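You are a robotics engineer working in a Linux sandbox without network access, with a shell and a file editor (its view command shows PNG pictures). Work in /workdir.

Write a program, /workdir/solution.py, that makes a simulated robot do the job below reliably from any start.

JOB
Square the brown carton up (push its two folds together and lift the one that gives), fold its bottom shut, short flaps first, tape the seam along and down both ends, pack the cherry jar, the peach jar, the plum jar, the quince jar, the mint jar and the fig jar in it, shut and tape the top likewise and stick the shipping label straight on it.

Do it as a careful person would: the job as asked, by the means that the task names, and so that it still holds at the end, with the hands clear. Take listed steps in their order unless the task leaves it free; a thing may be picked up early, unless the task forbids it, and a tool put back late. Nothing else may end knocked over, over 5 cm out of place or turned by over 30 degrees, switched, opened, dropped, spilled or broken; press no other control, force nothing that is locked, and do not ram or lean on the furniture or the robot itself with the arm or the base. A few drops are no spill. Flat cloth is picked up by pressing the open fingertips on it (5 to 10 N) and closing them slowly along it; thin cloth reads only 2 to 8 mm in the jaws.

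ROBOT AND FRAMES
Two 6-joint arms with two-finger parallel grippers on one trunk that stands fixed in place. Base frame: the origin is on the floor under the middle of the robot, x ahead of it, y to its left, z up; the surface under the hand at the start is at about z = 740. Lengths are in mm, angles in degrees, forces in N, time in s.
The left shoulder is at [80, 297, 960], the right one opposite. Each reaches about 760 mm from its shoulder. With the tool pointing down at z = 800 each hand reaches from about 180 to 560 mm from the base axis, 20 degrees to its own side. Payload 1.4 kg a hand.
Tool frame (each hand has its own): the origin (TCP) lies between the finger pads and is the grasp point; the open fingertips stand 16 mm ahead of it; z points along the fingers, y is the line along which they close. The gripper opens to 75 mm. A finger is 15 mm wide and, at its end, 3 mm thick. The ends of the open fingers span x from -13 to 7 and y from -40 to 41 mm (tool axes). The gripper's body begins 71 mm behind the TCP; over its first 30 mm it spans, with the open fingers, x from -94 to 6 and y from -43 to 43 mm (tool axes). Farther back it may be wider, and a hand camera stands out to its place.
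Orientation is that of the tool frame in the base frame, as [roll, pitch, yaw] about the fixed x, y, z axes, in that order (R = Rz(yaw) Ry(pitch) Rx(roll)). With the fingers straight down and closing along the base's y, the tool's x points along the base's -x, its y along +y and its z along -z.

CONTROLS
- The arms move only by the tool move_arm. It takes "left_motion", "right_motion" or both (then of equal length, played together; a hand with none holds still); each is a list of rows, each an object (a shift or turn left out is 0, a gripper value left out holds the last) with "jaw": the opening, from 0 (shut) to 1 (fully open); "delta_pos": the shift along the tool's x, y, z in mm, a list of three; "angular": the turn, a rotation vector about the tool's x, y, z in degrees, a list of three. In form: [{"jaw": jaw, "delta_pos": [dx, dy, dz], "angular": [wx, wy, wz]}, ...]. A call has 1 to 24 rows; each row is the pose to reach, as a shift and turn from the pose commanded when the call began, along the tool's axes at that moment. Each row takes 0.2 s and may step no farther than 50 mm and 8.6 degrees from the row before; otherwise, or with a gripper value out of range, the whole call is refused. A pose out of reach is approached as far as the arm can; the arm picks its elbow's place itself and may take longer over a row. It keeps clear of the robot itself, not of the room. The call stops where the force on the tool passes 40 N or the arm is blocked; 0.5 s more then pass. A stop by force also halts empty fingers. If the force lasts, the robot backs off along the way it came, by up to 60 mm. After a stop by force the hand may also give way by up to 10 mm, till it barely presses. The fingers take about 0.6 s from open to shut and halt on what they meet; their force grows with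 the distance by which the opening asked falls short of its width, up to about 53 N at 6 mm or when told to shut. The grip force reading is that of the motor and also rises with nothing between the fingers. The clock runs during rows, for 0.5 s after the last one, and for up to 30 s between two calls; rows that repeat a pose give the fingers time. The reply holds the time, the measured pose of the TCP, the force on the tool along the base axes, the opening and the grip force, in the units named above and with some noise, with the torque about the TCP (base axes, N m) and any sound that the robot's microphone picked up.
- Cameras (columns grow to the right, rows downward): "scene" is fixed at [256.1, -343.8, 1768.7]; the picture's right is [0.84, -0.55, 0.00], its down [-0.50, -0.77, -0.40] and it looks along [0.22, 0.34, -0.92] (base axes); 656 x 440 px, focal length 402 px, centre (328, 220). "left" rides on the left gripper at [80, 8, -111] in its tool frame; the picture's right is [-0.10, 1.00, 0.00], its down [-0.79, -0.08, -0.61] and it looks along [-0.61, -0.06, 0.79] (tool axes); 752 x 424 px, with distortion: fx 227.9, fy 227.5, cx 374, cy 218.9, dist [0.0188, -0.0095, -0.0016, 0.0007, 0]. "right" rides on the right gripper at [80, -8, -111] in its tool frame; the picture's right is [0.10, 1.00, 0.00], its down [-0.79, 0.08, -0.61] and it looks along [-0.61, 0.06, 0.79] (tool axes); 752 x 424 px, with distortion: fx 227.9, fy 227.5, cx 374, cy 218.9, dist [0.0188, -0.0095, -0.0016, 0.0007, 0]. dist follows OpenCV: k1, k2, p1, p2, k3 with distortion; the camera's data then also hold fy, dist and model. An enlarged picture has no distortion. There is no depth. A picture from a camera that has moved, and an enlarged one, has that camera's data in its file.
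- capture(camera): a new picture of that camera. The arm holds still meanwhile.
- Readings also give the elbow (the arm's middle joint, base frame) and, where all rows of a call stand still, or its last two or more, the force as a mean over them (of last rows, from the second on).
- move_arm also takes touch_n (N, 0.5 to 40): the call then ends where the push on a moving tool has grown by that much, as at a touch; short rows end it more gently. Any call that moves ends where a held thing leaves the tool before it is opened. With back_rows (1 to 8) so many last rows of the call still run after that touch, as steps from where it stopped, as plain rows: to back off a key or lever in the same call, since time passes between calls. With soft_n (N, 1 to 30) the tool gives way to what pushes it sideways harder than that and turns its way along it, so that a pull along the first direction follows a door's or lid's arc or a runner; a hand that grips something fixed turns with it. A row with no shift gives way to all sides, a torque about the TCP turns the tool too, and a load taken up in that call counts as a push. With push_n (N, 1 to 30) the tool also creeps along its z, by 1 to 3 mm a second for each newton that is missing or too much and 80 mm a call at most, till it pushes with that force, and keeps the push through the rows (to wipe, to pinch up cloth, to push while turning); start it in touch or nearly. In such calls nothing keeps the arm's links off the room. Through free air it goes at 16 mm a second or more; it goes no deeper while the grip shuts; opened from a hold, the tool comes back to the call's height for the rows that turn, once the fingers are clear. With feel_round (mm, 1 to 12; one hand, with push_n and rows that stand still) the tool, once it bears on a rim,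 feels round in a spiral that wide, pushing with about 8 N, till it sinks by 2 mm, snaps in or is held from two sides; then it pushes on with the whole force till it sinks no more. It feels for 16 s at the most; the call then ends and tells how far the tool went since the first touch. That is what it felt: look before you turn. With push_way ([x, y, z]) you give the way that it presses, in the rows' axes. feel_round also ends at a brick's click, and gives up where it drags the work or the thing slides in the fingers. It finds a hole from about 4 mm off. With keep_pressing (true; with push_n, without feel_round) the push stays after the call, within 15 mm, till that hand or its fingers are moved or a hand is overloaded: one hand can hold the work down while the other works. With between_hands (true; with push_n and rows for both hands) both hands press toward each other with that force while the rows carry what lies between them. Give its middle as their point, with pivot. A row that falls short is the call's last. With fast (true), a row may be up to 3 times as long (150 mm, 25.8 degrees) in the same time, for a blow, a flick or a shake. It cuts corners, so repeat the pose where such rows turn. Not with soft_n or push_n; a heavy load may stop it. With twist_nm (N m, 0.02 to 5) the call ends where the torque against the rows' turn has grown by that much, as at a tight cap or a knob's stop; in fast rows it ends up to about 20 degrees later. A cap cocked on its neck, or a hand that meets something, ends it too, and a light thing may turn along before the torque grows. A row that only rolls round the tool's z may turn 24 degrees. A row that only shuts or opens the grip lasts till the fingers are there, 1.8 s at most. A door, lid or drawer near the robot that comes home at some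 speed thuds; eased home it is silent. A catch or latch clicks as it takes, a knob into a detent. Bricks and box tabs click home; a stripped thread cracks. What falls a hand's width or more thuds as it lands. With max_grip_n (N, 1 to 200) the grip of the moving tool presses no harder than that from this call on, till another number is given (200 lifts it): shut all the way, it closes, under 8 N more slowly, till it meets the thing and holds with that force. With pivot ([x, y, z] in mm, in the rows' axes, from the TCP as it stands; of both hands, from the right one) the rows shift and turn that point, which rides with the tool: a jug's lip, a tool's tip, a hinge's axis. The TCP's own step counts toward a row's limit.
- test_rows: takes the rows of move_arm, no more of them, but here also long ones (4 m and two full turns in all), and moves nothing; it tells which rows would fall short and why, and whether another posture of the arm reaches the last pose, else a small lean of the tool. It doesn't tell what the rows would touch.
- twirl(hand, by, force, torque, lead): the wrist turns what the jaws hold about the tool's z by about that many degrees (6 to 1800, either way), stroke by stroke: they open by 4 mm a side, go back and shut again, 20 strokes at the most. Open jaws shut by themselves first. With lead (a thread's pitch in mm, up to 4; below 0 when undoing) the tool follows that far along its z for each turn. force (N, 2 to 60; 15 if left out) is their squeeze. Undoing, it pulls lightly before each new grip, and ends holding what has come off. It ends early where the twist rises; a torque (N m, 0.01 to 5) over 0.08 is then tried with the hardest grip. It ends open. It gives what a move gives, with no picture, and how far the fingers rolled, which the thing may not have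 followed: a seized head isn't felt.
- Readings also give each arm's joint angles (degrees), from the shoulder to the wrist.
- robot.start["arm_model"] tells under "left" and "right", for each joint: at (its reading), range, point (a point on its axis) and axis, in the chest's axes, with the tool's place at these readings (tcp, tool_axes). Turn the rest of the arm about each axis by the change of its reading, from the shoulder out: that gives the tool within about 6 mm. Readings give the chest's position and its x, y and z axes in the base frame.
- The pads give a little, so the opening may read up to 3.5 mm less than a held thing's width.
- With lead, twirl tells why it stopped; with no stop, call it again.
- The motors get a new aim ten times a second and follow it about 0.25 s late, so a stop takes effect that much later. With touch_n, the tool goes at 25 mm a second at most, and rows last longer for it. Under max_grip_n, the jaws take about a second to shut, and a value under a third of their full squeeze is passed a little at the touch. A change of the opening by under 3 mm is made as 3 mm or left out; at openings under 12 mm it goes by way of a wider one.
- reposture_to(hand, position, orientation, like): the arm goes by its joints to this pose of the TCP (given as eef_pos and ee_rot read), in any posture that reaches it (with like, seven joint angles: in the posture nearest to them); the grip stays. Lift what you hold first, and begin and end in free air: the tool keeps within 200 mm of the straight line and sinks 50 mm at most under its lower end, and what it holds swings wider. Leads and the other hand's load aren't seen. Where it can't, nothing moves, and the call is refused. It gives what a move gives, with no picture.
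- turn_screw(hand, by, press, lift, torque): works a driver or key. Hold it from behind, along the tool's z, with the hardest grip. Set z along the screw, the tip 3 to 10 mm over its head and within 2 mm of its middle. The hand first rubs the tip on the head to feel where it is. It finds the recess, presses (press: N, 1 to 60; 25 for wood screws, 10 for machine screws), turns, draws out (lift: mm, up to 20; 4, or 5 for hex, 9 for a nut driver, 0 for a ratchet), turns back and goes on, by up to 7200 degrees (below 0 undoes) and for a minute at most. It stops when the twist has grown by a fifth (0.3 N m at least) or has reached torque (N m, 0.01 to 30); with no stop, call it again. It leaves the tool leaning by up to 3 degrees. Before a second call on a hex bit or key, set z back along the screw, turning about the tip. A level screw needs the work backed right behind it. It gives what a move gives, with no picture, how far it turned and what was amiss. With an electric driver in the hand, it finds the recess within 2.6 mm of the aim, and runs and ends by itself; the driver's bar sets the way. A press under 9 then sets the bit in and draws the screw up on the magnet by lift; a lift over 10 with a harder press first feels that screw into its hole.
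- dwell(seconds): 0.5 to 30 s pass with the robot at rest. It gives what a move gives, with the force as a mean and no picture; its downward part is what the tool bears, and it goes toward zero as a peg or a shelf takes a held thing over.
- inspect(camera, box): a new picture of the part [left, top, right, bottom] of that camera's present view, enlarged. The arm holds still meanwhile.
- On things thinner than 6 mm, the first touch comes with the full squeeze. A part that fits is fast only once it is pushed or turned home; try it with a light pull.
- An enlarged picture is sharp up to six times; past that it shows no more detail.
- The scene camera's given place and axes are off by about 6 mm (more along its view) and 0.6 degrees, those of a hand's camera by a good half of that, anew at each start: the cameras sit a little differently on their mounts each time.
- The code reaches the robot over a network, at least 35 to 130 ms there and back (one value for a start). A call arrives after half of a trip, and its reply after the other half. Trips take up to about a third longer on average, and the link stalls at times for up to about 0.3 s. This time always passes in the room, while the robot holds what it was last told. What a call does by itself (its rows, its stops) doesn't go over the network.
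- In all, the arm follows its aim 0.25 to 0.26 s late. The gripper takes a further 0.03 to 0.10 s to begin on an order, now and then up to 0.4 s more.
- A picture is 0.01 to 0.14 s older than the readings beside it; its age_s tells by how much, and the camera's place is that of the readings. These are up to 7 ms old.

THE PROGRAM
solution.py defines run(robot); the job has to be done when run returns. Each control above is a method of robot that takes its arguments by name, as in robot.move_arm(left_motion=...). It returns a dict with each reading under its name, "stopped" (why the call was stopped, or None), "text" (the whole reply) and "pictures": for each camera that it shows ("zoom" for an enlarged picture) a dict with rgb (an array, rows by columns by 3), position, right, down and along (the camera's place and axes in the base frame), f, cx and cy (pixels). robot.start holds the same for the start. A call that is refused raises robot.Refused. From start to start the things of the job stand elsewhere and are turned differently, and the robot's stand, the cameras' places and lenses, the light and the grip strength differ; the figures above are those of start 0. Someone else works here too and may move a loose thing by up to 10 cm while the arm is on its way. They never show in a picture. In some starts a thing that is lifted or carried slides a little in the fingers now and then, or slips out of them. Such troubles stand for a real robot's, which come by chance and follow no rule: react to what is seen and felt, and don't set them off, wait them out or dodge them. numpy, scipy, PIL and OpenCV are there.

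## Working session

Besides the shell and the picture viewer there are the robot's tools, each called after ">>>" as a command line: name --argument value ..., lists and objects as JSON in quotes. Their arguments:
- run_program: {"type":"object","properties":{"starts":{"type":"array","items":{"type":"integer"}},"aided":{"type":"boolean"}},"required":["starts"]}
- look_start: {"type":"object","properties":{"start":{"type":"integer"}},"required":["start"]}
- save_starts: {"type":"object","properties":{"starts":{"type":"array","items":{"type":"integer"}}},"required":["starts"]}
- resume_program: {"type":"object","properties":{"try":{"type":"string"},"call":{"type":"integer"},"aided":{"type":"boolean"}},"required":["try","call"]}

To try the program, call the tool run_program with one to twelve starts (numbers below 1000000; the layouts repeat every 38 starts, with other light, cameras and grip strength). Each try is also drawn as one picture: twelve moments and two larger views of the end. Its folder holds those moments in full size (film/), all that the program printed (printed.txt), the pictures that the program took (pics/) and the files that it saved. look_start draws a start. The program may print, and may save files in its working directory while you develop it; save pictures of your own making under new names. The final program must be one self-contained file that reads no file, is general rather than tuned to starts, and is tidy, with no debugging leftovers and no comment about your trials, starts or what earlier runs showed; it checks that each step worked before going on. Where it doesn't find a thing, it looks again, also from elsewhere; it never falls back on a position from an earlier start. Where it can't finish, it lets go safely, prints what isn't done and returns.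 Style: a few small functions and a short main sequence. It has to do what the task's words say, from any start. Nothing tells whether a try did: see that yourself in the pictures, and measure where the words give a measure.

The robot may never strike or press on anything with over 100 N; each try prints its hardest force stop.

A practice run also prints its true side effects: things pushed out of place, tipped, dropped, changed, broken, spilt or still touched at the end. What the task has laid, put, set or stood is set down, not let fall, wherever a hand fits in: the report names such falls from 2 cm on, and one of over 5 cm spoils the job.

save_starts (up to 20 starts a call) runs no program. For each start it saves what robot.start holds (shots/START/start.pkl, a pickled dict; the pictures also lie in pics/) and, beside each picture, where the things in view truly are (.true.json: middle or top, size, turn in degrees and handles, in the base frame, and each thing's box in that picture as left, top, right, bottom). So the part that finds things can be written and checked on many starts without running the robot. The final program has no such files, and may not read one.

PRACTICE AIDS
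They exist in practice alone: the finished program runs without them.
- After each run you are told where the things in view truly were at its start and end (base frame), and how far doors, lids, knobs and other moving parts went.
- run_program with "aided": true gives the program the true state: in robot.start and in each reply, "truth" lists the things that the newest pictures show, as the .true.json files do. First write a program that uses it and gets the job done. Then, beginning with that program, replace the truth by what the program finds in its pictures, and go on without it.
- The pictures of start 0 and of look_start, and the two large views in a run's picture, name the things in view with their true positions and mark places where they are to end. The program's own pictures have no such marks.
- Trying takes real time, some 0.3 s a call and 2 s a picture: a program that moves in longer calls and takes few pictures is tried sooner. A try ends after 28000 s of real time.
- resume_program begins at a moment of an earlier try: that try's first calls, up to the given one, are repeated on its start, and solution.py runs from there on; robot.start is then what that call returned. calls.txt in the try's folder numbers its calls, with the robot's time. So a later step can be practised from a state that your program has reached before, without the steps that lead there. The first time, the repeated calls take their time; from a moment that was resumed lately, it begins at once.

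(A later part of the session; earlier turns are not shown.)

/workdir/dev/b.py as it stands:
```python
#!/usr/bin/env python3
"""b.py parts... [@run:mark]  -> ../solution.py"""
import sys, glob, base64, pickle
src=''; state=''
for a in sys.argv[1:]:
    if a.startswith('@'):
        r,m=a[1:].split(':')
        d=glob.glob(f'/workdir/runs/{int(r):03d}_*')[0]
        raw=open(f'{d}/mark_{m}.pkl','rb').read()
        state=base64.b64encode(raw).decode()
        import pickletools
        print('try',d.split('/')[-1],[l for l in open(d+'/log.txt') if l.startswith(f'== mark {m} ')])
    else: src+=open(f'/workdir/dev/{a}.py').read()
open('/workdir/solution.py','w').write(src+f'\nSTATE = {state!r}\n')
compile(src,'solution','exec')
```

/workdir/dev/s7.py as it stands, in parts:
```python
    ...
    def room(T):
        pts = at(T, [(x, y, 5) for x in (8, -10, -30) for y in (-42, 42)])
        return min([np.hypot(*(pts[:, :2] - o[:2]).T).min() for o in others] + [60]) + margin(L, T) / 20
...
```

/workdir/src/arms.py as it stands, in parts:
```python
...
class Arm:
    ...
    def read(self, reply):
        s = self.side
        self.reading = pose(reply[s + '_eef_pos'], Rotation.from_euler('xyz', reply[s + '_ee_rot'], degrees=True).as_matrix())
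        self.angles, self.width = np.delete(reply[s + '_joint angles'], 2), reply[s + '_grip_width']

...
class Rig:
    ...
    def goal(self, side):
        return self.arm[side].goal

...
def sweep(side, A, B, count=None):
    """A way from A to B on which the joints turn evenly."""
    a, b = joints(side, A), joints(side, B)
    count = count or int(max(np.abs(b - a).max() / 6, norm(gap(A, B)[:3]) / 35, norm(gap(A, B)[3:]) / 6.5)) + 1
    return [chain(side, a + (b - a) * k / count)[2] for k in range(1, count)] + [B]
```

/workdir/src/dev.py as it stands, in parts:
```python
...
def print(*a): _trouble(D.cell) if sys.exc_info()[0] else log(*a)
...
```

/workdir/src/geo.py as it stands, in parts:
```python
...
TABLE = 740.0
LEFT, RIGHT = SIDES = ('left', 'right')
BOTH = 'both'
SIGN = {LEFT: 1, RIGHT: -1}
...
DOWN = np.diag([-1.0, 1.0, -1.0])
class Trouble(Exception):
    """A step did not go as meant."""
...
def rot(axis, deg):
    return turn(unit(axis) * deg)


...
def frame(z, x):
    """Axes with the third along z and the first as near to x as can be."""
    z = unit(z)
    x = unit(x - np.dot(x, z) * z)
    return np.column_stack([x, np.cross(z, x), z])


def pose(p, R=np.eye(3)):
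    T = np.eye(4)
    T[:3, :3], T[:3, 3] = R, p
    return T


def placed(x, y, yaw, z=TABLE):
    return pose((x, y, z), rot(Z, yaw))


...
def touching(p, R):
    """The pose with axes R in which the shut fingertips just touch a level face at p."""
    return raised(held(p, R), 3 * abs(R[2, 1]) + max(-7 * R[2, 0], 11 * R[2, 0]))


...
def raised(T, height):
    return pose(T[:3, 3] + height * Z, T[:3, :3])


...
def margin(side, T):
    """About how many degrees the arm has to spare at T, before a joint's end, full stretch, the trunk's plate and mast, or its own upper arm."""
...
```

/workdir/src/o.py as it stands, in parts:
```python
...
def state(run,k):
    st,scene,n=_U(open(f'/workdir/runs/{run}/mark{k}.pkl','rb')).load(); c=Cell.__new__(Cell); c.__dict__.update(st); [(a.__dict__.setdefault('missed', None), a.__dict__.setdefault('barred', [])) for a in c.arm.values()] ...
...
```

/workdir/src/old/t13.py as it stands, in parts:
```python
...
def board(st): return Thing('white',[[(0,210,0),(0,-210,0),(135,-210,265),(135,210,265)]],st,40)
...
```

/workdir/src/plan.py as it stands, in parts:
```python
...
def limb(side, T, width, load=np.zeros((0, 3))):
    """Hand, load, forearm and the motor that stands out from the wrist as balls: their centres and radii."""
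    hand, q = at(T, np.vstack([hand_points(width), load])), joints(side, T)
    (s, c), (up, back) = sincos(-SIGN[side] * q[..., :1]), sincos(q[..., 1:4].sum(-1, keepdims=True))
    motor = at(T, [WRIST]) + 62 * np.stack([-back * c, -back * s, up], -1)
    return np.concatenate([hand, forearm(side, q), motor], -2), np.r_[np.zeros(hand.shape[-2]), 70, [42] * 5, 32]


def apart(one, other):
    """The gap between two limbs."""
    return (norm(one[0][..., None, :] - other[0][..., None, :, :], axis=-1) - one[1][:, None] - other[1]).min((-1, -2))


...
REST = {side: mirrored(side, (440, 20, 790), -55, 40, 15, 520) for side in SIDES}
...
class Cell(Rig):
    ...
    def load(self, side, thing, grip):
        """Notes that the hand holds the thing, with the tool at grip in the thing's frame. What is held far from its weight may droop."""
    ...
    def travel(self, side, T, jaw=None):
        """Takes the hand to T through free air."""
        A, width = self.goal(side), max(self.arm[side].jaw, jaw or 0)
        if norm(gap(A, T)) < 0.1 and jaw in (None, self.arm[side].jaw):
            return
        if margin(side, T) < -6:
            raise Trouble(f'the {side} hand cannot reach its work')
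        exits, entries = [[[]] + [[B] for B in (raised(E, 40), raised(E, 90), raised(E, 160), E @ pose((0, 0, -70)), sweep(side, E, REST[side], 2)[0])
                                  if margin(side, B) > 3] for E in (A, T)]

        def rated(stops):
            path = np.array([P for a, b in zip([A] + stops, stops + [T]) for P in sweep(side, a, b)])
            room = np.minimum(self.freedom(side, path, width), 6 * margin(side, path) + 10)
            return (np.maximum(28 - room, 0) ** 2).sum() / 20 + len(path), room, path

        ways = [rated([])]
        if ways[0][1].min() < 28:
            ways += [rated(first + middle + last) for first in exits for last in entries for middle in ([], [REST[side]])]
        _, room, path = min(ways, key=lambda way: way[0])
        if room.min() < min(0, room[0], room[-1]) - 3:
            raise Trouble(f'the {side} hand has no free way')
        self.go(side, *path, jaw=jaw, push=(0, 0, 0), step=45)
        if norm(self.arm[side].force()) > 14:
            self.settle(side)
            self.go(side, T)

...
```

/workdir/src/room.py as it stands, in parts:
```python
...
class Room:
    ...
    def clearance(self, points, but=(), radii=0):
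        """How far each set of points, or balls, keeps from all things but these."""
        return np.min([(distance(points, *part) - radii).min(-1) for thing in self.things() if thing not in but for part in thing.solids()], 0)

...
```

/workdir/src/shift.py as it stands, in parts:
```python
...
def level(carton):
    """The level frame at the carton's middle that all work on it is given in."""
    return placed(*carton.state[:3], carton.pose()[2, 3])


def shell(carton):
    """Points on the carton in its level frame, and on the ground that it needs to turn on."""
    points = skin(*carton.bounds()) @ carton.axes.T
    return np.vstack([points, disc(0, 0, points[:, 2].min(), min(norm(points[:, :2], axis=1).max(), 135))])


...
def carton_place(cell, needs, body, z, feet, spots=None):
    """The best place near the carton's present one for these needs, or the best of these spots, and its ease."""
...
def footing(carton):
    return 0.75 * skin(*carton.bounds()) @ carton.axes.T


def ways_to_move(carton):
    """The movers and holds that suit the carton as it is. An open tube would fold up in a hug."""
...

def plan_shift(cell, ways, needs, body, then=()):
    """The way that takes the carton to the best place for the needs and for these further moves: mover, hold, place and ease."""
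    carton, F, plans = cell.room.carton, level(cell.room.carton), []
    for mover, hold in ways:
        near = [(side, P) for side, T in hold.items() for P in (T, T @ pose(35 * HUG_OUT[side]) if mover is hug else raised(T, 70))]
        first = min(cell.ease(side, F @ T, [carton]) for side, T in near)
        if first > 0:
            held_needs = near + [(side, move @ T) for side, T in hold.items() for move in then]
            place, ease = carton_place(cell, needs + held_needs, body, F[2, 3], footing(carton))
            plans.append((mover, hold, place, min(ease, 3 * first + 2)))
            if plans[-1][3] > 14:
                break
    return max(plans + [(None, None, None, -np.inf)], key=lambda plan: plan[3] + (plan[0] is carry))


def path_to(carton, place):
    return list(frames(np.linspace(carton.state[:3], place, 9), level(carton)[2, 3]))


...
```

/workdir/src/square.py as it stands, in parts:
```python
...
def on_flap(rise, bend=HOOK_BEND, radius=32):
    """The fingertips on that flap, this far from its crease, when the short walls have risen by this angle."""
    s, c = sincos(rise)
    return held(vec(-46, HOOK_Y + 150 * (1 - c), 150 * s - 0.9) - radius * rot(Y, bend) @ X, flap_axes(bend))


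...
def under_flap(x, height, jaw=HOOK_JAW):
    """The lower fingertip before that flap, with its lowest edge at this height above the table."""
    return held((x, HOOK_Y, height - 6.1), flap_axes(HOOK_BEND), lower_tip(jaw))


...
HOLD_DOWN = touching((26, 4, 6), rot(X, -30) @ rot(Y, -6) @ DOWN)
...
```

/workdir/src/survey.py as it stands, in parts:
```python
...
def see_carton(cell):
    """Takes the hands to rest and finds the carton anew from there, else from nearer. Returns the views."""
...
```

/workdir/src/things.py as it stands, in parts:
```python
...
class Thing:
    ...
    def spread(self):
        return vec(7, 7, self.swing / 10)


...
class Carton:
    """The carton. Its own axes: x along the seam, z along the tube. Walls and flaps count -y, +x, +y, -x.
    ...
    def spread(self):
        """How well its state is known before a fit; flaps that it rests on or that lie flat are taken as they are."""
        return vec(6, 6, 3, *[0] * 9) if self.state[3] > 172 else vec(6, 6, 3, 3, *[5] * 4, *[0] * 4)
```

```bash
cd /workdir/src; cat > /tmp/t1.py <<'E'
from o import *
import pickle
for n in (22,20):
    c=state(sorted(glob.glob(f'/workdir/runs/*_start{n}/mark1.pkl'))[-1].split('/')[3],1)
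    c.__dict__.update(pickle.load(open(f'/tmp/dry{n}.pkl','rb')))
    F=level(c.room.carton); print(n,c.room.carton.state[:3].round())
    A=c.goal(RIGHT); T=F@under_flap(-140,40)
    print('left',c.goal(LEFT)[:3,3].round(),'A',A[:3,3].round(),'T',T[:3,3].round())
    path=np.array([A]+sweep(RIGHT,A,T))
    o_=c.arm[LEFT]
    ce,ra=own=limb(RIGHT,path,56)
    print('clear',c.room.clearance(ce,(),ra).round()); print('table',(ce[...,2].min(-1)-TABLE).round()); print('apart',apart(own,limb(LEFT,o_.goal,0)).round()); print('margin',margin(RIGHT,path).round())
    ot=limb(LEFT,o_.goal,0)
    for k in range(len(path)):
        d=norm(ce[k][:,None]-ot[0][None],axis=-1)-ra[:,None]-ot[1]; print(np.unravel_index(d.argmin(),d.shape),round(d.min()),end=';')
    print(len(ra))
E
python3 -c "exec(open('/tmp/t1.py').read())" | sed 's/np.int64//g'; cat o.py | head -30
```

```text
22 [488. 221. -20.]
left [515. 224. 798.] A [ 275. -234. 1078.] T [337. 192. 815.]
clear [318. 318. 321. 328. 307. 285. 265. 248. 233. 215. 188. 162. 138. 112.  85.  57.  33.]
table [315. 313. 309. 303. 294. 283. 270. 255. 238. 219. 197. 174. 150. 124.  97.  69.  40.]
apart [413. 394. 372. 347. 319. 290. 258. 225. 192. 158. 123.  91.  45.   5. -14.   1.  42.]
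margin [16. 19. 21. 24. 26. 29. 31. 34. 36. 34. 30. 27. 24. 21. 18. 16.  8.]
((11), (68)) 413;((11), (68)) 394;((11), (68)) 372;((11), (68)) 347;((11), (68)) 319;((11), (68)) 290;((11), (68)) 258;((11), (68)) 225;((11), (68)) 192;((28), (68)) 158;((29), (68)) 123;((74), (68)) 91;((74), (68)) 45;((74), (68)) 5;((74), (68)) -14;((74), (68)) 1;((74), (68)) 42;75
20 [472. 229. -16.]
left [499. 234. 798.] A [ 275. -234. 1078.] T [323. 189. 815.]
clear [304. 304. 308. 310. 286. 265. 246. 230. 217. 194. 165. 140. 113.  86.  57.  33.]
table [315. 311. 305. 297. 286. 273. 258. 241. 221. 200. 177. 152. 126.  98.  69.  40.]
apart [411. 391. 368. 342. 314. 283. 252. 219. 186. 152. 110.  66.  30.  16.  31.  69.]
margin [16. 19. 22. 26. 29. 32. 35. 39. 41. 38. 35. 32. 29. 25. 14.  3.]
((11), (68)) 411;((11), (68)) 391;((11), (68)) 368;((11), (68)) 342;((11), (68)) 314;((11), (68)) 283;((11), (68)) 252;((11), (68)) 219;((29), (68)) 186;((29), (68)) 152;((74), (68)) 110;((74), (68)) 66;((74), (68)) 30;((74), (68)) 16;((74), (68)) 31;((74), (68)) 69;75
"""offline: from o import *; cell = state('060_start0', 3)"""
import pickle, io, glob, json, time, types
_P='geo arms sight things room plan survey fetch shift square fold tape pack main'.split()
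exec(compile(''.join(open(f'/workdir/src/{p}.py').read() for p in _P),'sol','exec'))
np.set_printoptions(precision=1, suppress=True, linewidth=220)
class _U(pickle.Unpickler):
    def persistent_load(self, n): return globals()[n]
def state(run,k):
    st,scene,n=_U(open(f'/workdir/runs/{run}/mark{k}.pkl','rb')).load(); c=Cell.__new__(Cell); c.__dict__.update(st); [(a.__dict__.setdefault('missed', None), a.__dict__.setdefault('barred', [])) for a in c.arm.values()]; return c
def views_of(run,k=1):
    c=state(run,k); out=[]
    first={s:json.load(open(f'/workdir/runs/{run}/pics/000_{s}.json')) for s in SIDES}; c0=state(run,0)
    for f in sorted(glob.glob(f'/workdir/runs/{run}/pics/*.json'))[3:]:
        side=f[f.rindex('_')+1:-5]
        if side not in SIDES: continue
        p=json.load(open(f)); p['rgb']=cv2.imread(f[:-4]+'png')[:,:,::-1]; p={a:np.array(b) if isinstance(b,list) else b for a,b in p.items()}
        cam=lambda p: pose(p['position'],frame(vec(*p['along']),vec(*p['right'])))
        a=c.arm[side]; a.reading=a.told=cam(p)@inv(inv(c0.arm[side].reading)@cam(first[side])); a.angles=joints(side,a.reading); a.width=0
        o=c.arm[OTHER[side]]; o.reading=o.told=REST[o.side]; o.angles=joints(o.side,o.reading)
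        v=View(a,o,p); v.name=f[f.rindex('/')+1:-5]; out.append(v)
    return c,out
def mont(ims,cols,sc=1):
    ims=[cv2.resize(i,None,fx=sc,fy=sc,interpolation=cv2.INTER_AREA) for i in ims]
    while len(ims)%cols: ims.append(ims[0]*0)
    cv2.imwrite('/workdir/pics/a.png',np.vstack([np.hstack(ims[i:i+cols]) for i in range(0,len(ims),cols)]))
def bgr(v): return np.clip(v.rgb[:,:,::-1]*np.where(v.clear,1,.6)[...,None],0,255).astype(np.uint8)
def ortho(v,c,z,r=45,k=1.2):
    n=int(2*r*k); g=grid(np.linspace(r,-r,n),np.linspace(r,-r,n))+c[:2]; u,d=v.project(np.column_stack([g,np.full(len(g),z)]))
    return cv2.remap(bgr(v),u.reshape(n,n,2).astype('f4'),None,cv2.INTER_LINEAR)
def mkview(c,run,name):
```

```bash
cd /workdir/src; cat > /tmp/t2.py <<'E'
from o import *
import pickle
for n in (22,20,19):
    c=state(sorted(glob.glob(f'/workdir/runs/*_start{n}/mark1.pkl'))[-1].split('/')[3],1)
    s0=c.room.carton.state.copy()
    c.__dict__.update(pickle.load(open(f'/tmp/dry{n}.pkl','rb'))); ca=c.room.carton
    if n==19: ca.state=s0; ca.axes=Carton.LYING
    print(n,s0[:3].round(),'board',c.room.board.state.round() if hasattr(c.room,'board') else None,'gun',c.room.gun.state.round(),[j.state[:2].round() for j in c.room.jars])
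    hooks = under_flap(-145, 0), under_flap(-145, 40), on_flap(2)
    for x,y,side_,lean in ((26,4,30,6),(26,4,30,22),(0,20,30,6),(0,20,30,22),(26,40,30,22),(-20,40,30,15)):
        H=touching((x,y,6),rot(X,-side_)@rot(Y,-lean)@DOWN)
        needs=[(LEFT,H),*[(RIGHT,T) for T in hooks],*[(BOTH,(H,T)) for T in hooks]]
        place,ease=carton_place(c,needs,shell(ca),level(ca)[2,3],footing(ca)); F=placed(*place,level(ca)[2,3])
        print((x,y,side_,lean),place,round(ease,1),[round(float(apart(limb(LEFT,F@H,0),limb(RIGHT,F@T,0)))) for T in hooks],[round(float(margin(RIGHT,F@T))) for T in hooks],round(float(margin(LEFT,F@H))))
E
OMP_NUM_THREADS=1 python3 -c "exec(open('/tmp/t2.py').read())"; cat room.py | sed -n 1,75p
```

```text
22 [336. -68.   0.] board [587. -51.   0.] gun [ 305. -570.    0.] [array([277., 322.]), array([330., 530.]), array([450., 470.]), array([411., 384.]), array([255., 530.]), array([405., 545.])]
(26, 4, 30, 6) [335.  150.   57.5] 8.7 [104, 103, 70] [12, 12, 14] 16
(26, 4, 30, 22) [350. 160.  60.] 7.7 [72, 76, 50] [8, 8, 11] 16
(0, 20, 30, 6) [340. 160.  60.] 8.2 [95, 99, 77] [9, 9, 12] 9
(0, 20, 30, 22) [370.  200.   52.5] 7.8 [67, 79, 61] [22, 22, 22] 13
(26, 40, 30, 22) [375. 200.  55.] 6.8 [98, 107, 83] [18, 18, 19] 13
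(-20, 40, 30, 15) [380.  210.   57.5] 7.3 [85, 96, 88] [15, 15, 16] 11
20 [326.  15.  -2.] board [572. -35.  -0.] gun [ 245. -585.   10.] [array([269., 351.]), array([285., 545.]), array([405., 545.]), array([360., 485.]), array([345., 590.]), array([450., 470.])]
(26, 4, 30, 6) [335.  180.   57.5] 7.4 [104, 103, 70] [16, 16, 18] 16
(26, 4, 30, 22) [335.  180.   57.5] 7.4 [72, 76, 50] [16, 16, 18] 11
(0, 20, 30, 6) [350.  190.   62.5] 8.2 [95, 99, 77] [8, 8, 11] 13
(0, 20, 30, 22) [355.  190.   57.5] 7.2 [67, 79, 61] [16, 16, 17] 8
(26, 40, 30, 22) [365.  200.   62.5] 7.0 [98, 107, 83] [8, 8, 10] 8
(-20, 40, 30, 15) [365. 190.  60.] 5.9 [85, 96, 88] [11, 11, 13] 6
19 [358. -55.  33.] board [620. -52.  15.] gun [ 476. -350.   -2.] []
(26, 4, 30, 6) [370.  40.  45.] 9.4 [104, 103, 70] [9, 9, 13] 27
(26, 4, 30, 22) [375.   20.   42.5] 7.7 [72, 76, 50] [8, 8, 12] 24
(0, 20, 30, 6) [370.  40.  45.] 9.4 [95, 99, 77] [9, 9, 13] 17
(0, 20, 30, 22) [370.  40.  45.] 9.4 [67, 79, 61] [9, 9, 13] 13
(26, 40, 30, 22) [370.  40.  45.] 9.4 [98, 107, 83] [9, 9, 13] 15
(-20, 40, 30, 15) [380.   20.   42.5] 8.1 [85, 96, 88] [8, 8, 12] 8


# ---------------------------------------------------------------- the room

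def likeliest(views, thing, shifts, offsets):
    """The state among these shifts that lays the thing's rim best on the views, and how well it does."""
    borne, shown = contrast(views, thing, moves_about(vec(*thing.state[:2], 0), shifts * (1, 1, 0), shifts * Z), offsets)
    score = borne / (shown + shown.max() / 8 + 1)
    return thing.state + shifts[score.argmax()], score.max()


def pinpoint(views, thing):
    """Fits the thing, whose state is nearly right, to the views that show it well. Returns the best support."""
    n, best = len(thing.state), 0.0
    doubt = np.diag(np.r_[thing.spread(), np.zeros(48)] ** 2)
    for view in views:
        x, after, support = refine(view, thing, doubt)
        if support > 0.5:
            thing.state, doubt = thing.state + x[:n], after
        best = max(best, support)
    return best


def refind(views, thing, wide=False):
    """Fits a known thing anew, where it was, moved off by a hand's width or, if wide, more. Returns its support, or 0 if it is not seen."""
    before, fits = thing.state, []
    for radius, swing, step in ((12, 6, 4), (120, thing.swing, 8), (240, 90, 13))[:2 + wide]:
        thing.state = before + np.r_[search(views, thing, radius, swing, step), np.zeros(len(before) - 3)]
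        fits.append((pinpoint(views, thing), thing.state))
        if fits[-1][0] > 0.8:
            break
    support, thing.state = max(fits + [(0.6, before)], key=lambda fit: fit[0])
    return support * (support > 0.6)


def lid_scores(views, spots, T=placed(0, 0, 0)):
    """How much the views show the pale lid and golden rim of a jar with pose T, moved to each spot."""
    ring, tops = disc(0, 0, 0, 1) @ T[:3, :3].T, np.pad(spots, ((0, 0), (0, 1))) + at(T, LID * Z)
    borne = shown = 0
    for view in views:
        ray = view.camera()[:3, 3] - tops
        (inner, seen), (rim, also) = [view.sample(view.rgb, tops[:, None] + r * ring) for r in (11, 21)]
        signs = np.clip([(inner[..., 2] - rim[..., 2]) / (inner[..., 2] + rim[..., 2] + 20) / 0.18,
                         (rim[..., 0] - rim[..., 2]) / (rim.sum(-1) + 20) / 0.1 + 0.9,
                         (inner.min(-1) / (inner.max(-1) + 20) - 0.4) / 0.12], -1, 1).min(0)
        weight = (500 * np.maximum(ray @ T[:3, 2], 0) / norm(ray, axis=1) ** 2) ** 2 * (seen & also).all(1)
        borne, shown = borne + weight * (signs.mean(1) - 0.7 * signs.std(1)), shown + weight
    return borne / (shown + 0.5)


def body_scores(views, spots, yaws):
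    """How much the views show the outline of a jar that lies at each of these yaws and spots."""
    centres = np.column_stack([spots, np.full(len(spots), TABLE + 25)])
    s, c = np.array(sincos(np.r_[0, 0, 0, 180, 180, 180, 30:151:30, 210:331:30]))[..., None]
    along, (borne, shown) = np.r_[[-0.6, 0, 0.6] * 2, [1] * 5, [-1] * 5], np.zeros((2, len(yaws), len(spots)))
    for view in views:
        ray, image = (view.camera()[:3, 3] - centres)[:, None], tint(view, 'jar')
        for k, axis in enumerate(rot(Z, yaw) @ X for yaw in yaws):
            aside = unit(np.cross(ray, axis))
            rim = c * aside + s * np.sign(ray @ axis)[..., None] * np.cross(aside, axis)
            (inner, seen), (outer, also) = [view.sample(image, centres[:, None] + r * rim + h * np.outer(along, axis)) for r, h in ((20, 26), (29, 35))]
            borne[k] += (seen * also * (inner - outer)).sum(1) / 2
            shown[k] += (seen * also).sum(1)
    return borne / (shown + 4)


def lid_end(views, state):
    """How much the views bear out that a jar which lies here has its lid toward this yaw."""
    T, band = placed(*state) @ Jar.FALLEN, disc(0, 0, 55, 23, 24)[8:17]
    gold = np.mean([np.prod(view.sample(tint(view, 'gold'), at(T, band)), 0) for view in views])
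    return gold + lid_scores(views, spread((6, 6), (2, 2)), T).max()


class Room:
    """The table and what is known to stand on it."""
```

```bash
cd /workdir/src; cat > /tmp/t3.py <<'E'
from o import *
import pickle
for n in (22,20):
    c=state(sorted(glob.glob(f'/workdir/runs/*_start{n}/mark1.pkl'))[-1].split('/')[3],1)
    s0=c.room.carton.state.copy()
    c.__dict__.update(pickle.load(open(f'/tmp/dry{n}.pkl','rb'))); ca=c.room.carton; ca.state=s0
    hooks = under_flap(-145, 0), under_flap(-145, 40), on_flap(2); H=HOLD_DOWN
    needs=[(LEFT,H),*[(RIGHT,T) for T in hooks],*[(BOTH,(H,T)) for T in hooks]]; F=level(ca)
    print(n,s0[:3].round())
    for k,(mover,hold) in enumerate(ways_to_move(ca)):
        first=[[round(float(c.ease(side,F@P,[ca]))) for P in (T,raised(T,70))] for side,T in hold.items()]
        x=plan_shift(c,[(mover,hold)],needs,shell(ca))
        print(k,first,x[2],round(x[3],1))
E
OMP_NUM_THREADS=1 python3 -c "exec(open('/tmp/t3.py').read())"; cat room.py | sed -n 75,170p
```

```text
22 [336. -68.   0.]
0 [[-36, -40], [-19, -19]] None -inf
1 [[-6, -12], [-35, -35]] None -inf
2 [[-12, -17], [-17, -4]] None -inf
3 [[22, 17], [-19, -14]] None -inf
4 [[22, 17], [-14, -4]] None -inf
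5 [[36, 51], [-20, -14]] None -inf
6 [[39, 40], [-1, -1]] None -inf
7 [[27, 27], [-11, -11]] None -inf
8 [[17, 17], [18, 18]] [375.  -30.   37.5] 0.3
9 [[6, 6], [6, 6]] [485. 220. -20.] 3.8
10 [[-1, -1], [40, 40]] None -inf
11 [[-11, -11], [28, 28]] None -inf
12 [[-14, -4], [36, 24]] None -inf
13 [[-20, -14], [37, 49]] None -inf
20 [326.  15.  -2.]
0 [[-10, -15], [-34, -34]] None -inf
1 [[14, 9], [-46, -46]] None -inf
2 [[9, 4], [-20, -4]] None -inf
3 [[36, 31], [-22, -20]] None -inf
4 [[36, 25], [-18, -4]] None -inf
5 [[36, 51], [-24, -14]] None -inf
6 [[39, 39], [-6, -4]] None -inf
7 [[26, 26], [-16, -14]] None -inf
8 [[16, 16], [12, 12]] [470.  220.  -12.5] -0.8
9 [[4, 4], [0, 0]] [470.  220.  -12.5] -0.8
10 [[-3, -3], [34, 34]] None -inf
11 [[-13, -13], [22, 22]] None -inf
12 [[-16, -4], [38, 29]] None -inf
13 [[-23, -14], [37, 46]] None -inf
    """The table and what is known to stand on it."""
    SPOTS = grid(np.arange(150, 850, 5), np.arange(-700, 700, 5))

    def __init__(self):
        self.carton = self.gun = self.gun_home = self.gun_park = self.label = self.board = self.rim = None
        self.jars, self.packed, self.lifted, self.kept = [], [], [], []

    def things(self):
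        return [thing for thing in (self.carton, self.gun, self.label, self.board, *self.jars) if thing and thing not in self.lifted]

    def clearance(self, points, but=(), radii=0):
        """How far each set of points, or balls, keeps from all things but these."""
        return np.min([(distance(points, *part) - radii).min(-1) for thing in self.things() if thing not in but for part in thing.solids()], 0)

    def inland(self, points):
        """How far each point lies inside the table's edge."""
        along = unit(np.roll(self.rim, -1, 0) - self.rim)
        d = points[..., None, :2] - self.rim
        return (along[:, 0] * d[..., 1] - along[:, 1] * d[..., 0]).min(-1)

    def vacant(self, points):
        """How far each point lies inside the table's edge and off what is kept free."""
        return np.min([self.inland(points), *[distance(points, *part) - 40 for part in self.kept]], 0)

    def find_table(self, views):
        samples = [view.sample(tint(view, 'teal'), np.column_stack([self.SPOTS, np.full(len(self.SPOTS), TABLE)])) for view in views]
        teal, seen = sum((shade > 0) & seen for shade, seen in samples), sum(seen for _, seen in samples)
        top = cv2.morphologyEx(((teal > 0.75 * seen) & (teal > 0)).reshape(140, -1).astype(np.uint8), cv2.MORPH_OPEN, np.ones((5, 5)))
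        self.rim = cv2.approxPolyDP(cv2.convexHull(self.SPOTS[top.ravel() > 0].astype('f4')), 5, True)[:, 0].astype(float)

    def find_fixtures(self, views):
        """Looks for those of the gun, the label and the sheet that are not yet found."""
        def found(thing, bounds, steps, offsets):
            thing.state, score = likeliest(views, thing, spread(bounds, steps), offsets)
            return thing if score > 0.28 and pinpoint(views, thing) > 0.7 else None

        self.board = self.board or found(Board((680, 0, 0)), (220, 300, 40), (14, 20, 5), (12, 25))
        self.label = self.label or found(Label((550, 0, 0)), (290, 640, 60), (13, 13, 15), (7, 14))
        self.gun = self.gun or found(Gun(likeliest(views, Hub((450, 0, 0)), spread((320, 650, 0), (8, 8, 1)), (6, 10))[0]), (8, 8, 180), (4, 4, 2), (5, 9))

    def free(self, spots, but):
        """Those of the spots at which a jar has room."""
        return spots[(self.inland(spots) > 10) & (self.clearance(np.column_stack([spots, np.full(len(spots), TABLE + 10)])[:, None], but) > 15)]

    def likeliest_lid(self, views, spots, but=()):
        """The free one of these spots over which the views best show a lid, and how well they do."""
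        spots = self.free(spots, but)
        if not len(spots):
            return None, 0
        spots = spots[lid_scores(views, spots).argmax()] + spread((5, 5), (1, 1))
        scores = lid_scores(views, spots)
        return spots[scores >= scores.max() - 0.1].mean(0), scores.max()

    def find_jars(self, views, count):
        while len(self.jars) < count:
            spot, score = self.likeliest_lid(views, self.SPOTS)
            if score < 0.22:
                break
            self.jars.append(Jar((*spot, 0)))

    def find_fallen(self, views, jar, radius, swing):
        """Finds a jar on its side within these bounds; returns whether the views show it."""
        state = jar.state
        for reach, step, turns in ((radius, 5, np.arange(-swing, swing, 10)), (5, 1, np.arange(-10, 11, 2))):
            spots, yaws = np.vstack([state[:2], self.free(state[:2] + spread((reach, reach), (step, step)), [jar])]), state[2] + turns
            scores = body_scores(views, spots, yaws) - norm(spots - jar.state[:2], axis=1) / 1000
            yaw, spot = np.nonzero(scores >= scores.max() - 0.05 * (step == 1))
            state = vec(*spots[spot].mean(0), yaws[yaw].mean())
        if scores.max() > 0.3:
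            jar.state, jar.lying = state, True
        return scores.max() > 0.3

    def renew(self, views, thing, hidden_stays=False):
        """Finds a known thing anew; returns whether the views show it. With hidden_stays, a jar whose place is hidden is not sought elsewhere."""
        if thing not in self.jars:
            return refind(views, thing)
        if thing.lying:
            return self.find_fallen(views, thing, 20, 15)
        for radius, least in ((12, 0.25), (140, 0.4)):
            spot, score = self.likeliest_lid(views, thing.state[:2] + spread((radius, radius), (3, 3)), [thing])
            if score > least:
                thing.state = vec(*spot, thing.state[2])
                return True
            if score > -0.05 and radius == 12 and hidden_stays:
                break
        return False
```

```bash
cd /workdir/src; ./e <<'E'
sub('shift.py','''def plan_shift(cell, ways, needs, body, then=()):''','''def plan_shift(cell, ways, needs, body, then=(), spots=None):''')
sub('shift.py','''place, ease = carton_place(cell, needs + held_needs, body, F[2, 3], footing(carton))''','''place, ease = carton_place(cell, needs + held_needs, body, F[2, 3], footing(carton), spots)''')
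fn('shift.py','bring','''def plan_stage(cell, needs, body, in_stages):
    """The way to the best place for the needs or, if that takes two holds, to halfway there."""
    carton, ways = cell.room.carton, ways_to_move(cell.room.carton)
    direct = plan_shift(cell, ways, needs, body)
    if in_stages and direct[3] < 5:
        ideal, best = carton_place(cell, needs, body, level(carton)[2, 3], footing(carton))
        halfway = plan_shift(cell, ways, [], shell(carton), spots=(carton.state[:3] + ideal) / 2 + spread((45, 45, 5), (15, 15, 5)))
        if best > max(direct[3], 0) + 3 and halfway[3] > 3:
            return *halfway[:3], best
    return direct


def bring(cell, needs, body=np.zeros((0, 3)), enough=7, least=-5):
    """Moves the carton until the hands' needs, and these points of what they carry, fit where it stands. Returns its level frame."""
    carton, miss = cell.room.carton, 0
    for tries_left in range(5, -1, -1):
        ease = carton_place(cell, needs, np.vstack([body, 0 * Z]), level(carton)[2, 3], footing(carton), carton.state[None, :3])[1]
        if ease > enough or not tries_left:
            break
        mover, hold, place, better = plan_stage(cell, needs, np.vstack([body, shell(carton)]), tries_left > 3)
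        if better < ease + 2 or better < 2 < ease:
            break
        aim = place + miss
        mover(cell, hold, path_to(carton, aim))
        carton.state[:3] = aim
        see_carton(cell)
        miss = 0.7 * np.clip(aim - carton.state[:3], (-20, -20, -6), (20, 20, 6))
    if ease < least:
        raise Trouble('there is no room to work on the carton')
    return level(carton)
''')
sub('plan.py','''(raised(E, 40), raised(E, 90), raised(E, 160), E @ pose((0, 0, -70)), sweep(side, E, REST[side], 2)[0])
                                  if margin(side, B) > 3] for E in (A, T)]''','''(raised(E, 40), raised(E, 90), raised(E, 160), E @ pose((0, 0, -70)), pose((0, 110 * SIGN[side], 30)) @ E,
                                                sweep(side, E, REST[side], 2)[0]) if margin(side, B) > 3] for E in (A, T)]''')
E
grep -n "plan_shift" dev.py w.py dry.py; OMP_NUM_THREADS=1 OPENBLAS_NUM_THREADS=1 timeout 560 python3 dry.py 1 22 20 19 36
```

```text
dev.py:79:_wrap('plan_shift', after=lambda r, *a, **k: r[0] and log('   shift', r[0].__name__, ''.join(s[0] for s in r[1]), D.cell.room.carton.state[:3].round(), 'to', r[2].round(), 'ease %.0f' % r[3]))
dry.py:24:    if not hasattr(o,'_r'): o._r=o.roll; o._p=o.plan_shift
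dry.py:28:    o.plan_shift=ps; t=time.time()
 22 193s 3d4 3d10 3d9 3d9 3d9 4c19 5c6 7h19 7h10 7h14 8c19 9c13 10c2 10c18 10c2 10c11 10c2 6h0 6h0 6h2 6h7 6h0 | restl:-1 open_tuber:0 hugl:-2 hugr:1
 20 178s 3d-1 3d9 3d7 4c19 5c6 7h13 7h10 7h13 8c18 9c12 10c-1 10c18 10c-1 10c17 6h-1 6h-2 12h4 12h0 | restr:0 open_tuber:-4 face_flapsl:1 draw_taper:1 tape_endr:1 hugr:-1
 19 101s 3d9 4c18 5c7 7h19 7h10 7h10 8c18 9c13 10c7 10c7 | peel_labelr:-2
 36 103s 3d10 4c18 5c9 7h18 7h10 7h14 8c19 9c13 10c7 | peel_labelr:1
```

```bash
cd /workdir/src; cat dev.py w.py l2.sh b.py
```

```text
# ======== dev wrapper
import pickle, base64, sys, traceback, types, zlib, io, time as _time
np.set_printoptions(precision=1, suppress=True, linewidth=220)
RIPS = 0; TRIES = 4; D = types.SimpleNamespace(n=0, now={}, scene=None, shots=0, cell=None)
def log(*a):
    t = ' '.join(str(x) for x in a)
    for _ in range(3): t = t.replace('. ', ' ').replace('.]', ']').replace('  ', ' ').replace('[ ', '[')
    with open('log.txt', 'a') as f: f.write(t + '\n')
def truth(): return {t['name'].replace('brown carton ', ''): t for t in D.now.get('truth', [])}
_call = Rig.call
def _c(self, name, **a):
    D.n += 1
    r = _call(self, name, **a)
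    D.now.update({k: v for k, v in r.items() if k != 'pictures'})
    if 'heard' in r.get('text', ''):
        h = r['text'][r['text'].index('heard'):].split('\n')[0]
        if RIPS or 'rip' not in h or 'snap' in h: log(f'   [{D.n}] {h[:90]}')
    if r.get('stopped') or 'out of reach' in r.get('text', ''): log(f'   [{D.n}] STOP', (r['stopped'] or '')[:85], [l[:200] for l in r['text'].split('\n') if 'reach' in l]); open('stops.txt', 'a').write(f'[{D.n}] ' + r['text'] + '\n' + str({s: (A.lag().round(1), A.angles) for s, A in self.arm.items()}) + '\n')
    return r
Rig.call = _c
def show(tag='', sides=SIDES):
    out = f'   [{D.n}] {tag}'
    for s in sides:
        A = D.cell.arm[s]; T = A.true(); d = gap(A.goal, T); d[:3] = -A.behind()
        out += f' | {s[0]} {at(T, A.spot).round()} off {d[:3].round()} P{A.force().round()} w{A.width}'
    log(out)
def snap(name, P=None, r=230, cam='scene'):
    if P is None: p = D.cell.call('capture', camera=cam)['pictures'][cam]
    else:
        sc = D.scene; d = np.asarray(P, float) - sc['position']; z = d @ sc['along']
        u, v, h = sc['cx'] + sc['f'] * (d @ sc['right']) / z, sc['cy'] + sc['f'] * (d @ sc['down']) / z, r * sc['f'] / z
        p = D.cell.call('inspect', camera='scene', box=[int(x) for x in (max(0, u - 1.49 * h), max(0, v - h), min(655, u + 1.49 * h), min(439, v + h))])['pictures']['zoom']
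    cv2.imwrite(f'{name}.jpg', p['rgb'][:, :, ::-1])
NOM = {'left wall': (111.5,0,0), 'right wall': (-111.5,0,0), 'front wall': (0,-76.5,0), 'back wall': (0,76.5,0)}
for _w in list(NOM):
    for _e, _s in (('top', 1), ('bottom', -1)): NOM[_w.split()[0] + f' {_e} flap'] = NOM[_w][:2] + (_s * (42 if _w[0] in 'lr' else 46),)
def box(name):
    c = D.cell.room.carton; snap(name, vec(*c.state[:2], 830)); t = truth(); out = ''
    if 'brown carton' in t: t['front wall'] = t['brown carton']
    ks = [k for k in NOM if k in t]
    if len(ks) > 3 and c.state[3] < 172:
        a = np.array([NOM[k] for k in ks], float); b = np.array([t[k]['pivot' if 'flap' in k else 'centre'] for k in ks])
        Rm = Rotation.align_vectors(b - b.mean(0), a - a.mean(0))[0].as_matrix(); p = b.mean(0) - Rm @ a.mean(0)
        out = f'true {p.round()} az {wrapped(bearing(Rm[:, 1]) - 90 + 45, 180) - 45:.0f} up {Rm[2, 2]:.2f}'
    log(f'   [{D.n}] {name}', 'est', c.state[:8].round(), 'sup', getattr(D, 'sup', [])[-3:], out, ' '.join(sorted(''.join(w[0] for w in k.split()) + ':%.0f' % v['now'] for k, v in t.items() if 'now' in v)))
_view = Cell.view
def _v(self, side):
    v = _view(self, side); D.views = (getattr(D, 'views', []) + [v])[-4:]; return v
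Cell.view = _v
def dump_views(name):
    for k, v in enumerate(getattr(D, 'views', [])):
        im = np.clip(v.rgb[:, :, ::-1] * np.where(v.clear, 1, .6)[..., None], 0, 255).astype(np.uint8)
        for t in D.cell.room.things():
            o = Outline(v, t, t.state, 7)
            if o.shown.any():
                u, z = v.project(o.points)
                for j in np.flatnonzero(o.shown & (z > 20)): cv2.circle(im, tuple(np.clip(u[j], -9, 2000).round().astype(int).tolist()), 1, (0, 255, 0) if o.rim[j] else (255, 255, 0), -1)
        cv2.imwrite(f'{name}{k}.jpg', im)
class _P(pickle.Pickler):
    def persistent_id(self, o):
        return o.__name__ if isinstance(o, type) and o.__name__ in globals() and globals()[o.__name__] is o and o.__module__ == Cell.__module__ else None
class _U(pickle.Unpickler):
    def persistent_load(self, n): return globals()[n]
def mark(k):
    f = io.BytesIO(); _P(f).dump(({a: b for a, b in D.cell.__dict__.items() if a != 'robot'}, D.scene, D.n)); open(f'mark{k}.pkl', 'wb').write(f.getvalue())
_best = Cell.best_place
def _b(self, spots, *a, **k):
    r = _best(self, spots, *a, **k); D.plans = getattr(D, 'plans', []) + [(len(spots) == 1, r)]; return r
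Cell.best_place = _b
def _wrap(name, before=None, after=None):
    f = globals()[name]
    def g(*a, **k):
        if before: before(*a, **k)
        r = f(*a, **k)
        if after: after(r, *a, **k)
        return r
    g.__name__ = name; globals()[name] = g
_wrap('plan_shift', after=lambda r, *a, **k: r[0] and log('   shift', r[0].__name__, ''.join(s[0] for s in r[1]), D.cell.room.carton.state[:3].round(), 'to', r[2].round(), 'ease %.0f' % r[3]))
_wrap('bring', after=lambda r, *a, **k: log('   at', D.cell.room.carton.state[:3].round(), 'ease %.0f' % [p for p in D.plans if p[0]][-1][1][1]))
_wrap('put', before=lambda cell, side, place: log('   put', cell.arm[side].thing.name, side[0], cell.arm[side].thing.state.round(), '->', np.round(place), 'w', cell.arm[side].width))
_wrap('likelier', after=lambda r, views, carton, flaps, bend: log('   likelier', flaps, bend, round(r)))
_wrap('check_gun', after=lambda r, cell: _gun(cell))
def _gun(cell):
    a = cell.arm[RIGHT]; t = truth().get('red tape gun'); d = t and 'handles' in t and (a.true() @ inv(a.grip))[:3, :3].T @ (vec(*t['centre']) - t['handles'][0])
    log('   gun in hand', cell.fit[0].round(1), round(cell.fit[1], 2), 'rest pitch', t and 'handles' in t and np.round(-np.degrees(np.arctan2(d[2], d[0])), 1), t and 'handles' in t and at(inv(a.true() @ inv(a.grip)), t['handles'][0]).round())
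def _keep(v):
    return dict({k: getattr(v, k) for k in ('tool', 'faults', 'mount', 'lens')}, side=v.arm.side, fault=v.arm.fault, clear=zlib.compress(np.packbits(v.clear)), at=v.at)
_vi = View.__init__
def _vinit(self, arm, other, picture): _vi(self, arm, other, picture); self.at = picture['position']
View.__init__ = _vinit
_refind = refind
def refind(views, thing, wide=False):
    before = thing.state.copy(); r = _refind(views, thing, wide); D.sup = getattr(D, 'sup', []) + [round(float(r), 2)]
    with open('refind.pkl', 'ab') as f: pickle.dump(dict(n=D.n, by=traceback.extract_stack()[-2].name, name=thing.name, axes=getattr(thing, 'axes', None), before=before, after=thing.state.copy(), found=r, truth=truth(), views=[_keep(v) for v in views]), f)
    return r
def _trouble(cell):
    e = sys.exc_info(); D.k = getattr(D, 'k', 0) + 1
    log('TROUBLE', D.k, str(e[1])[:50], ' < '.join(f'{f.name}:{f.lineno}' for f in traceback.extract_tb(e[2])[:0:-1] if f.name not in ('g', '_m', 'move', 'go', 'grip', 'press'))); show(); box(f'tr{D.k}'); dump_views(f'v{D.k}_')
    any(w in str(e[1]) for w in ('jar', 'gun', 'held', 'label')) and log('   truth', {k.split()[0 if 'jar' in k else -1]: np.round(v['centre']).tolist() for k, v in truth().items() if ('jar' in k or 'gun' in k or 'label' in k) and 'centre' in v})
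def print(*a): _trouble(D.cell) if sys.exc_info()[0] else log(*a)
def run(robot):
    cell = D.cell = Cell(robot); first = 0
    if STATE and robot.start['time_s'] > 1:
        sts = [(k, *_U(io.BytesIO(zlib.decompress(base64.b64decode(b)))).load()) for k, b in STATE.values()]
        first, st, D.scene, D.n = min(sts, key=lambda e: sum(norm(gap(e[1]['arm'][s].reading, cell.arm[s].reading)) for s in SIDES)); cell.__dict__.update(st); cell.room.kept = cell.room.kept or []; [(a.__dict__.setdefault('missed', None), a.__dict__.setdefault('barred', [])) for a in cell.arm.values()]; cell.room.carton.__dict__.setdefault('else_forms', [])
    else: D.scene = {k: v for k, v in robot.start['pictures']['scene'].items() if k != 'rgb'}
    for k, step in list(enumerate(STEPS))[first:LAST + 1]:
        mark(k); t0 = _time.process_time(); log(f'== {k} {step.__name__} call {D.n} t {D.now.get("time_s", 0):.0f}')
        try:
            step = globals()[step.__name__]
            assert attempt(cell, step, TRIES)
        except (Exception, SystemExit) as e:
            log('FAILED', repr(e), ' < '.join(f'{f.name}:{f.lineno}' for f in traceback.extract_tb(sys.exc_info()[2])[:0:-1])); show(); box('fail'); mark(99); return
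        if k > 2: box(f's{k}')
        if k == 0: r = cell.room; log('   c', r.carton.state[:3].round(), 'b', r.board and r.board.state.round(), 'g', r.gun.state.round(), 'l', r.label.state.round(), 'edge', round(400 - r.inland(vec(400, 0, 0))), [j.state[:2].round().tolist() for j in r.jars])
    mark(LAST + 1); log(f'== {LAST + 1} end call {D.n} t {D.now.get("time_s", 0):.0f}')

TRIES=5
_dt = draw_tape
def draw_tape(cell, F):
    D.r = []; _dt(cell, F); log('   tape', *D.r)
_roll = roll
def roll(cell, F, *stops, push=(0, 0), step=6):
    r = _roll(cell, F, *stops, push=push, step=step)
    a=cell.arm[RIGHT]; G=inv(F)@a.true()@inv(a.grip)
    if any(push) and (len(stops) != 2): D.r.append(f"{at(G,ROLLER).round()}P{(F[:3,:3].T@a.force())@unit((push[0],0,push[1])):.0f}r{cell.heard.count('rip')}")
    return r
_lift = Rig.lift
def _l(self, h, *s):
    _lift(self, h, *s)
    if traceback.extract_stack()[-2].name == 'tape_seam':
        snap(f'q{D.n}', vec(*self.room.carton.state[:2],830), 200); z = [v['centre'][2] for k, v in truth().items() if 'wall' in k]
        if np.ptp(z) > 3 or min(abs(max(z) - 861), abs(max(z) - 787.5)) > 3: log('   BOX HANGS', z)
Rig.lift = _l
_fold = fold
def fold(cell, F, finger, flaps, last, first=None):
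    rec = []; mv = Rig.move
    def m(self, *a, **k):
        mv(self, *a, **k); rec.append([(round(self.arm[s].behind() @ unit(p + 1e-9)), round(norm(p)), round(self.arm[s].force() @ unit(p + 1e-9))) for s, p in k['push'].items()])
    Rig.move = m
    try: _fold(cell, F, finger, flaps, last, first)
    finally:
        Rig.move = mv; r = np.array(rec)
        if len(r): log('   fold', finger.__name__[3:], last, 'n', len(r), *[f'lag{r[:, j, 0].max()}/{r[-1, j, 0]} f{r[-1, j, 1]},{r[-1, j, 2]}' for j in range(r.shape[1])]); open('folds.txt', 'a').write(f'{finger.__name__} {last} {r.transpose(1, 2, 0).tolist()}\n')
_td = Rig.touch_down
def _t(self, side, T, heights):
    r = _td(self, side, T, heights); by = traceback.extract_stack()[-2].name
    if by != 'put': log('   touch', by, round(r, 1), 'off', self.arm[side].behind()[2].round(1), 'P', self.arm[side].force()[2].round())
    return r
Rig.touch_down = _t
#!/bin/bash
# brief: only troubles, shifts with low ease, tape and gun lines
for d in /workdir/runs/$1*; do echo "#### $(basename $d)"; grep -vE "^ put|^ at .*ease (1[0-9]|[7-9])|likelier.* -[0-9]+$|^ c \[|\] s[0-9]+ est|heard: snap|${2:-^$}" $d/log.txt | sed -E 's/^== ([0-9]+) [a-z_]+ call ([0-9]+).*/=\1@\2/; s/ out of reach, approached as far as the arm can//; s/(bbf|fbf|lbf|rbf|rtf|ftf|btf|ltf):(-?0|90|1|-1)( |$)//g' | awk '/^=/{printf "%s ",$0; next} /^TROUBLE/{n++} n>2 && !/^TROUBLE|^FAILED/{if(!k)next} {print}' | cut -c1-${3:-200}; done
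#!/usr/bin/env python3
"""b.py final | b.py LAST [RUN_startN:step] [extra.py ...]"""
import sys,base64,zlib,re
P='geo arms sight things room plan survey fetch shift square fold tape pack main'.split()
src=''.join(open(f'/workdir/src/{p}.py').read() for p in P)
if sys.argv[1]!='final':
    st={}; extra=''
    for a in sys.argv[2:]:
        if ':' in a:
            run,k=a.split(':'); st[a]=(int(k),base64.b64encode(zlib.compress(open(f'/workdir/runs/{run}/mark{k}.pkl','rb').read())).decode())
            print(run,re.findall(rf'== {k} \w+ call \d+',open(f'/workdir/runs/{run}/log.txt').read()))
        else: extra+=open('/workdir/src/'+a).read()
    src+=open('/workdir/src/dev.py').read()+f'\nLAST={int(sys.argv[1])}\nSTATE={st!r}\n'+extra
open('/workdir/solution.py','w').write(src); compile(src,'solution.py','exec'); print(src.count('\n'),'lines')
```

```bash
cd /workdir/src; ./e <<'E'
sub('shift.py','''def plan_stage(cell, needs, body, in_stages):
    """The way to the best place for the needs or, if that takes two holds, to halfway there."""''','''def plan_stage(cell, needs, body, in_stages):
    """The way to the best place for the needs or, if it takes two holds to drag the carton there, to halfway."""''')
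sub('shift.py','''if in_stages and direct[3] < 5:''','''if in_stages and direct[0] is drag and direct[3] < 5:''')
E
cat > p.py <<'E'

import cProfile, pstats, resource
_run = run
def run(robot):
    pr = cProfile.Profile(_time.process_time); t = _time.time()
    try: pr.runcall(_run, robot)
    finally:
        with open('prof.txt', 'w') as f: f.write(f'wall {_time.time()-t:.0f} cpu {_time.process_time():.0f} mem {resource.getrusage(0).ru_maxrss}\n'); pstats.Stats(pr, stream=f).sort_stats('cumulative').print_stats(70)
E
sed -i 's/cProfile.Profile(_time.process_time)/cProfile.Profile()/' p.py; ./b.py 13 w.py p.py; nproc
```

```text
2269 lines
2
```

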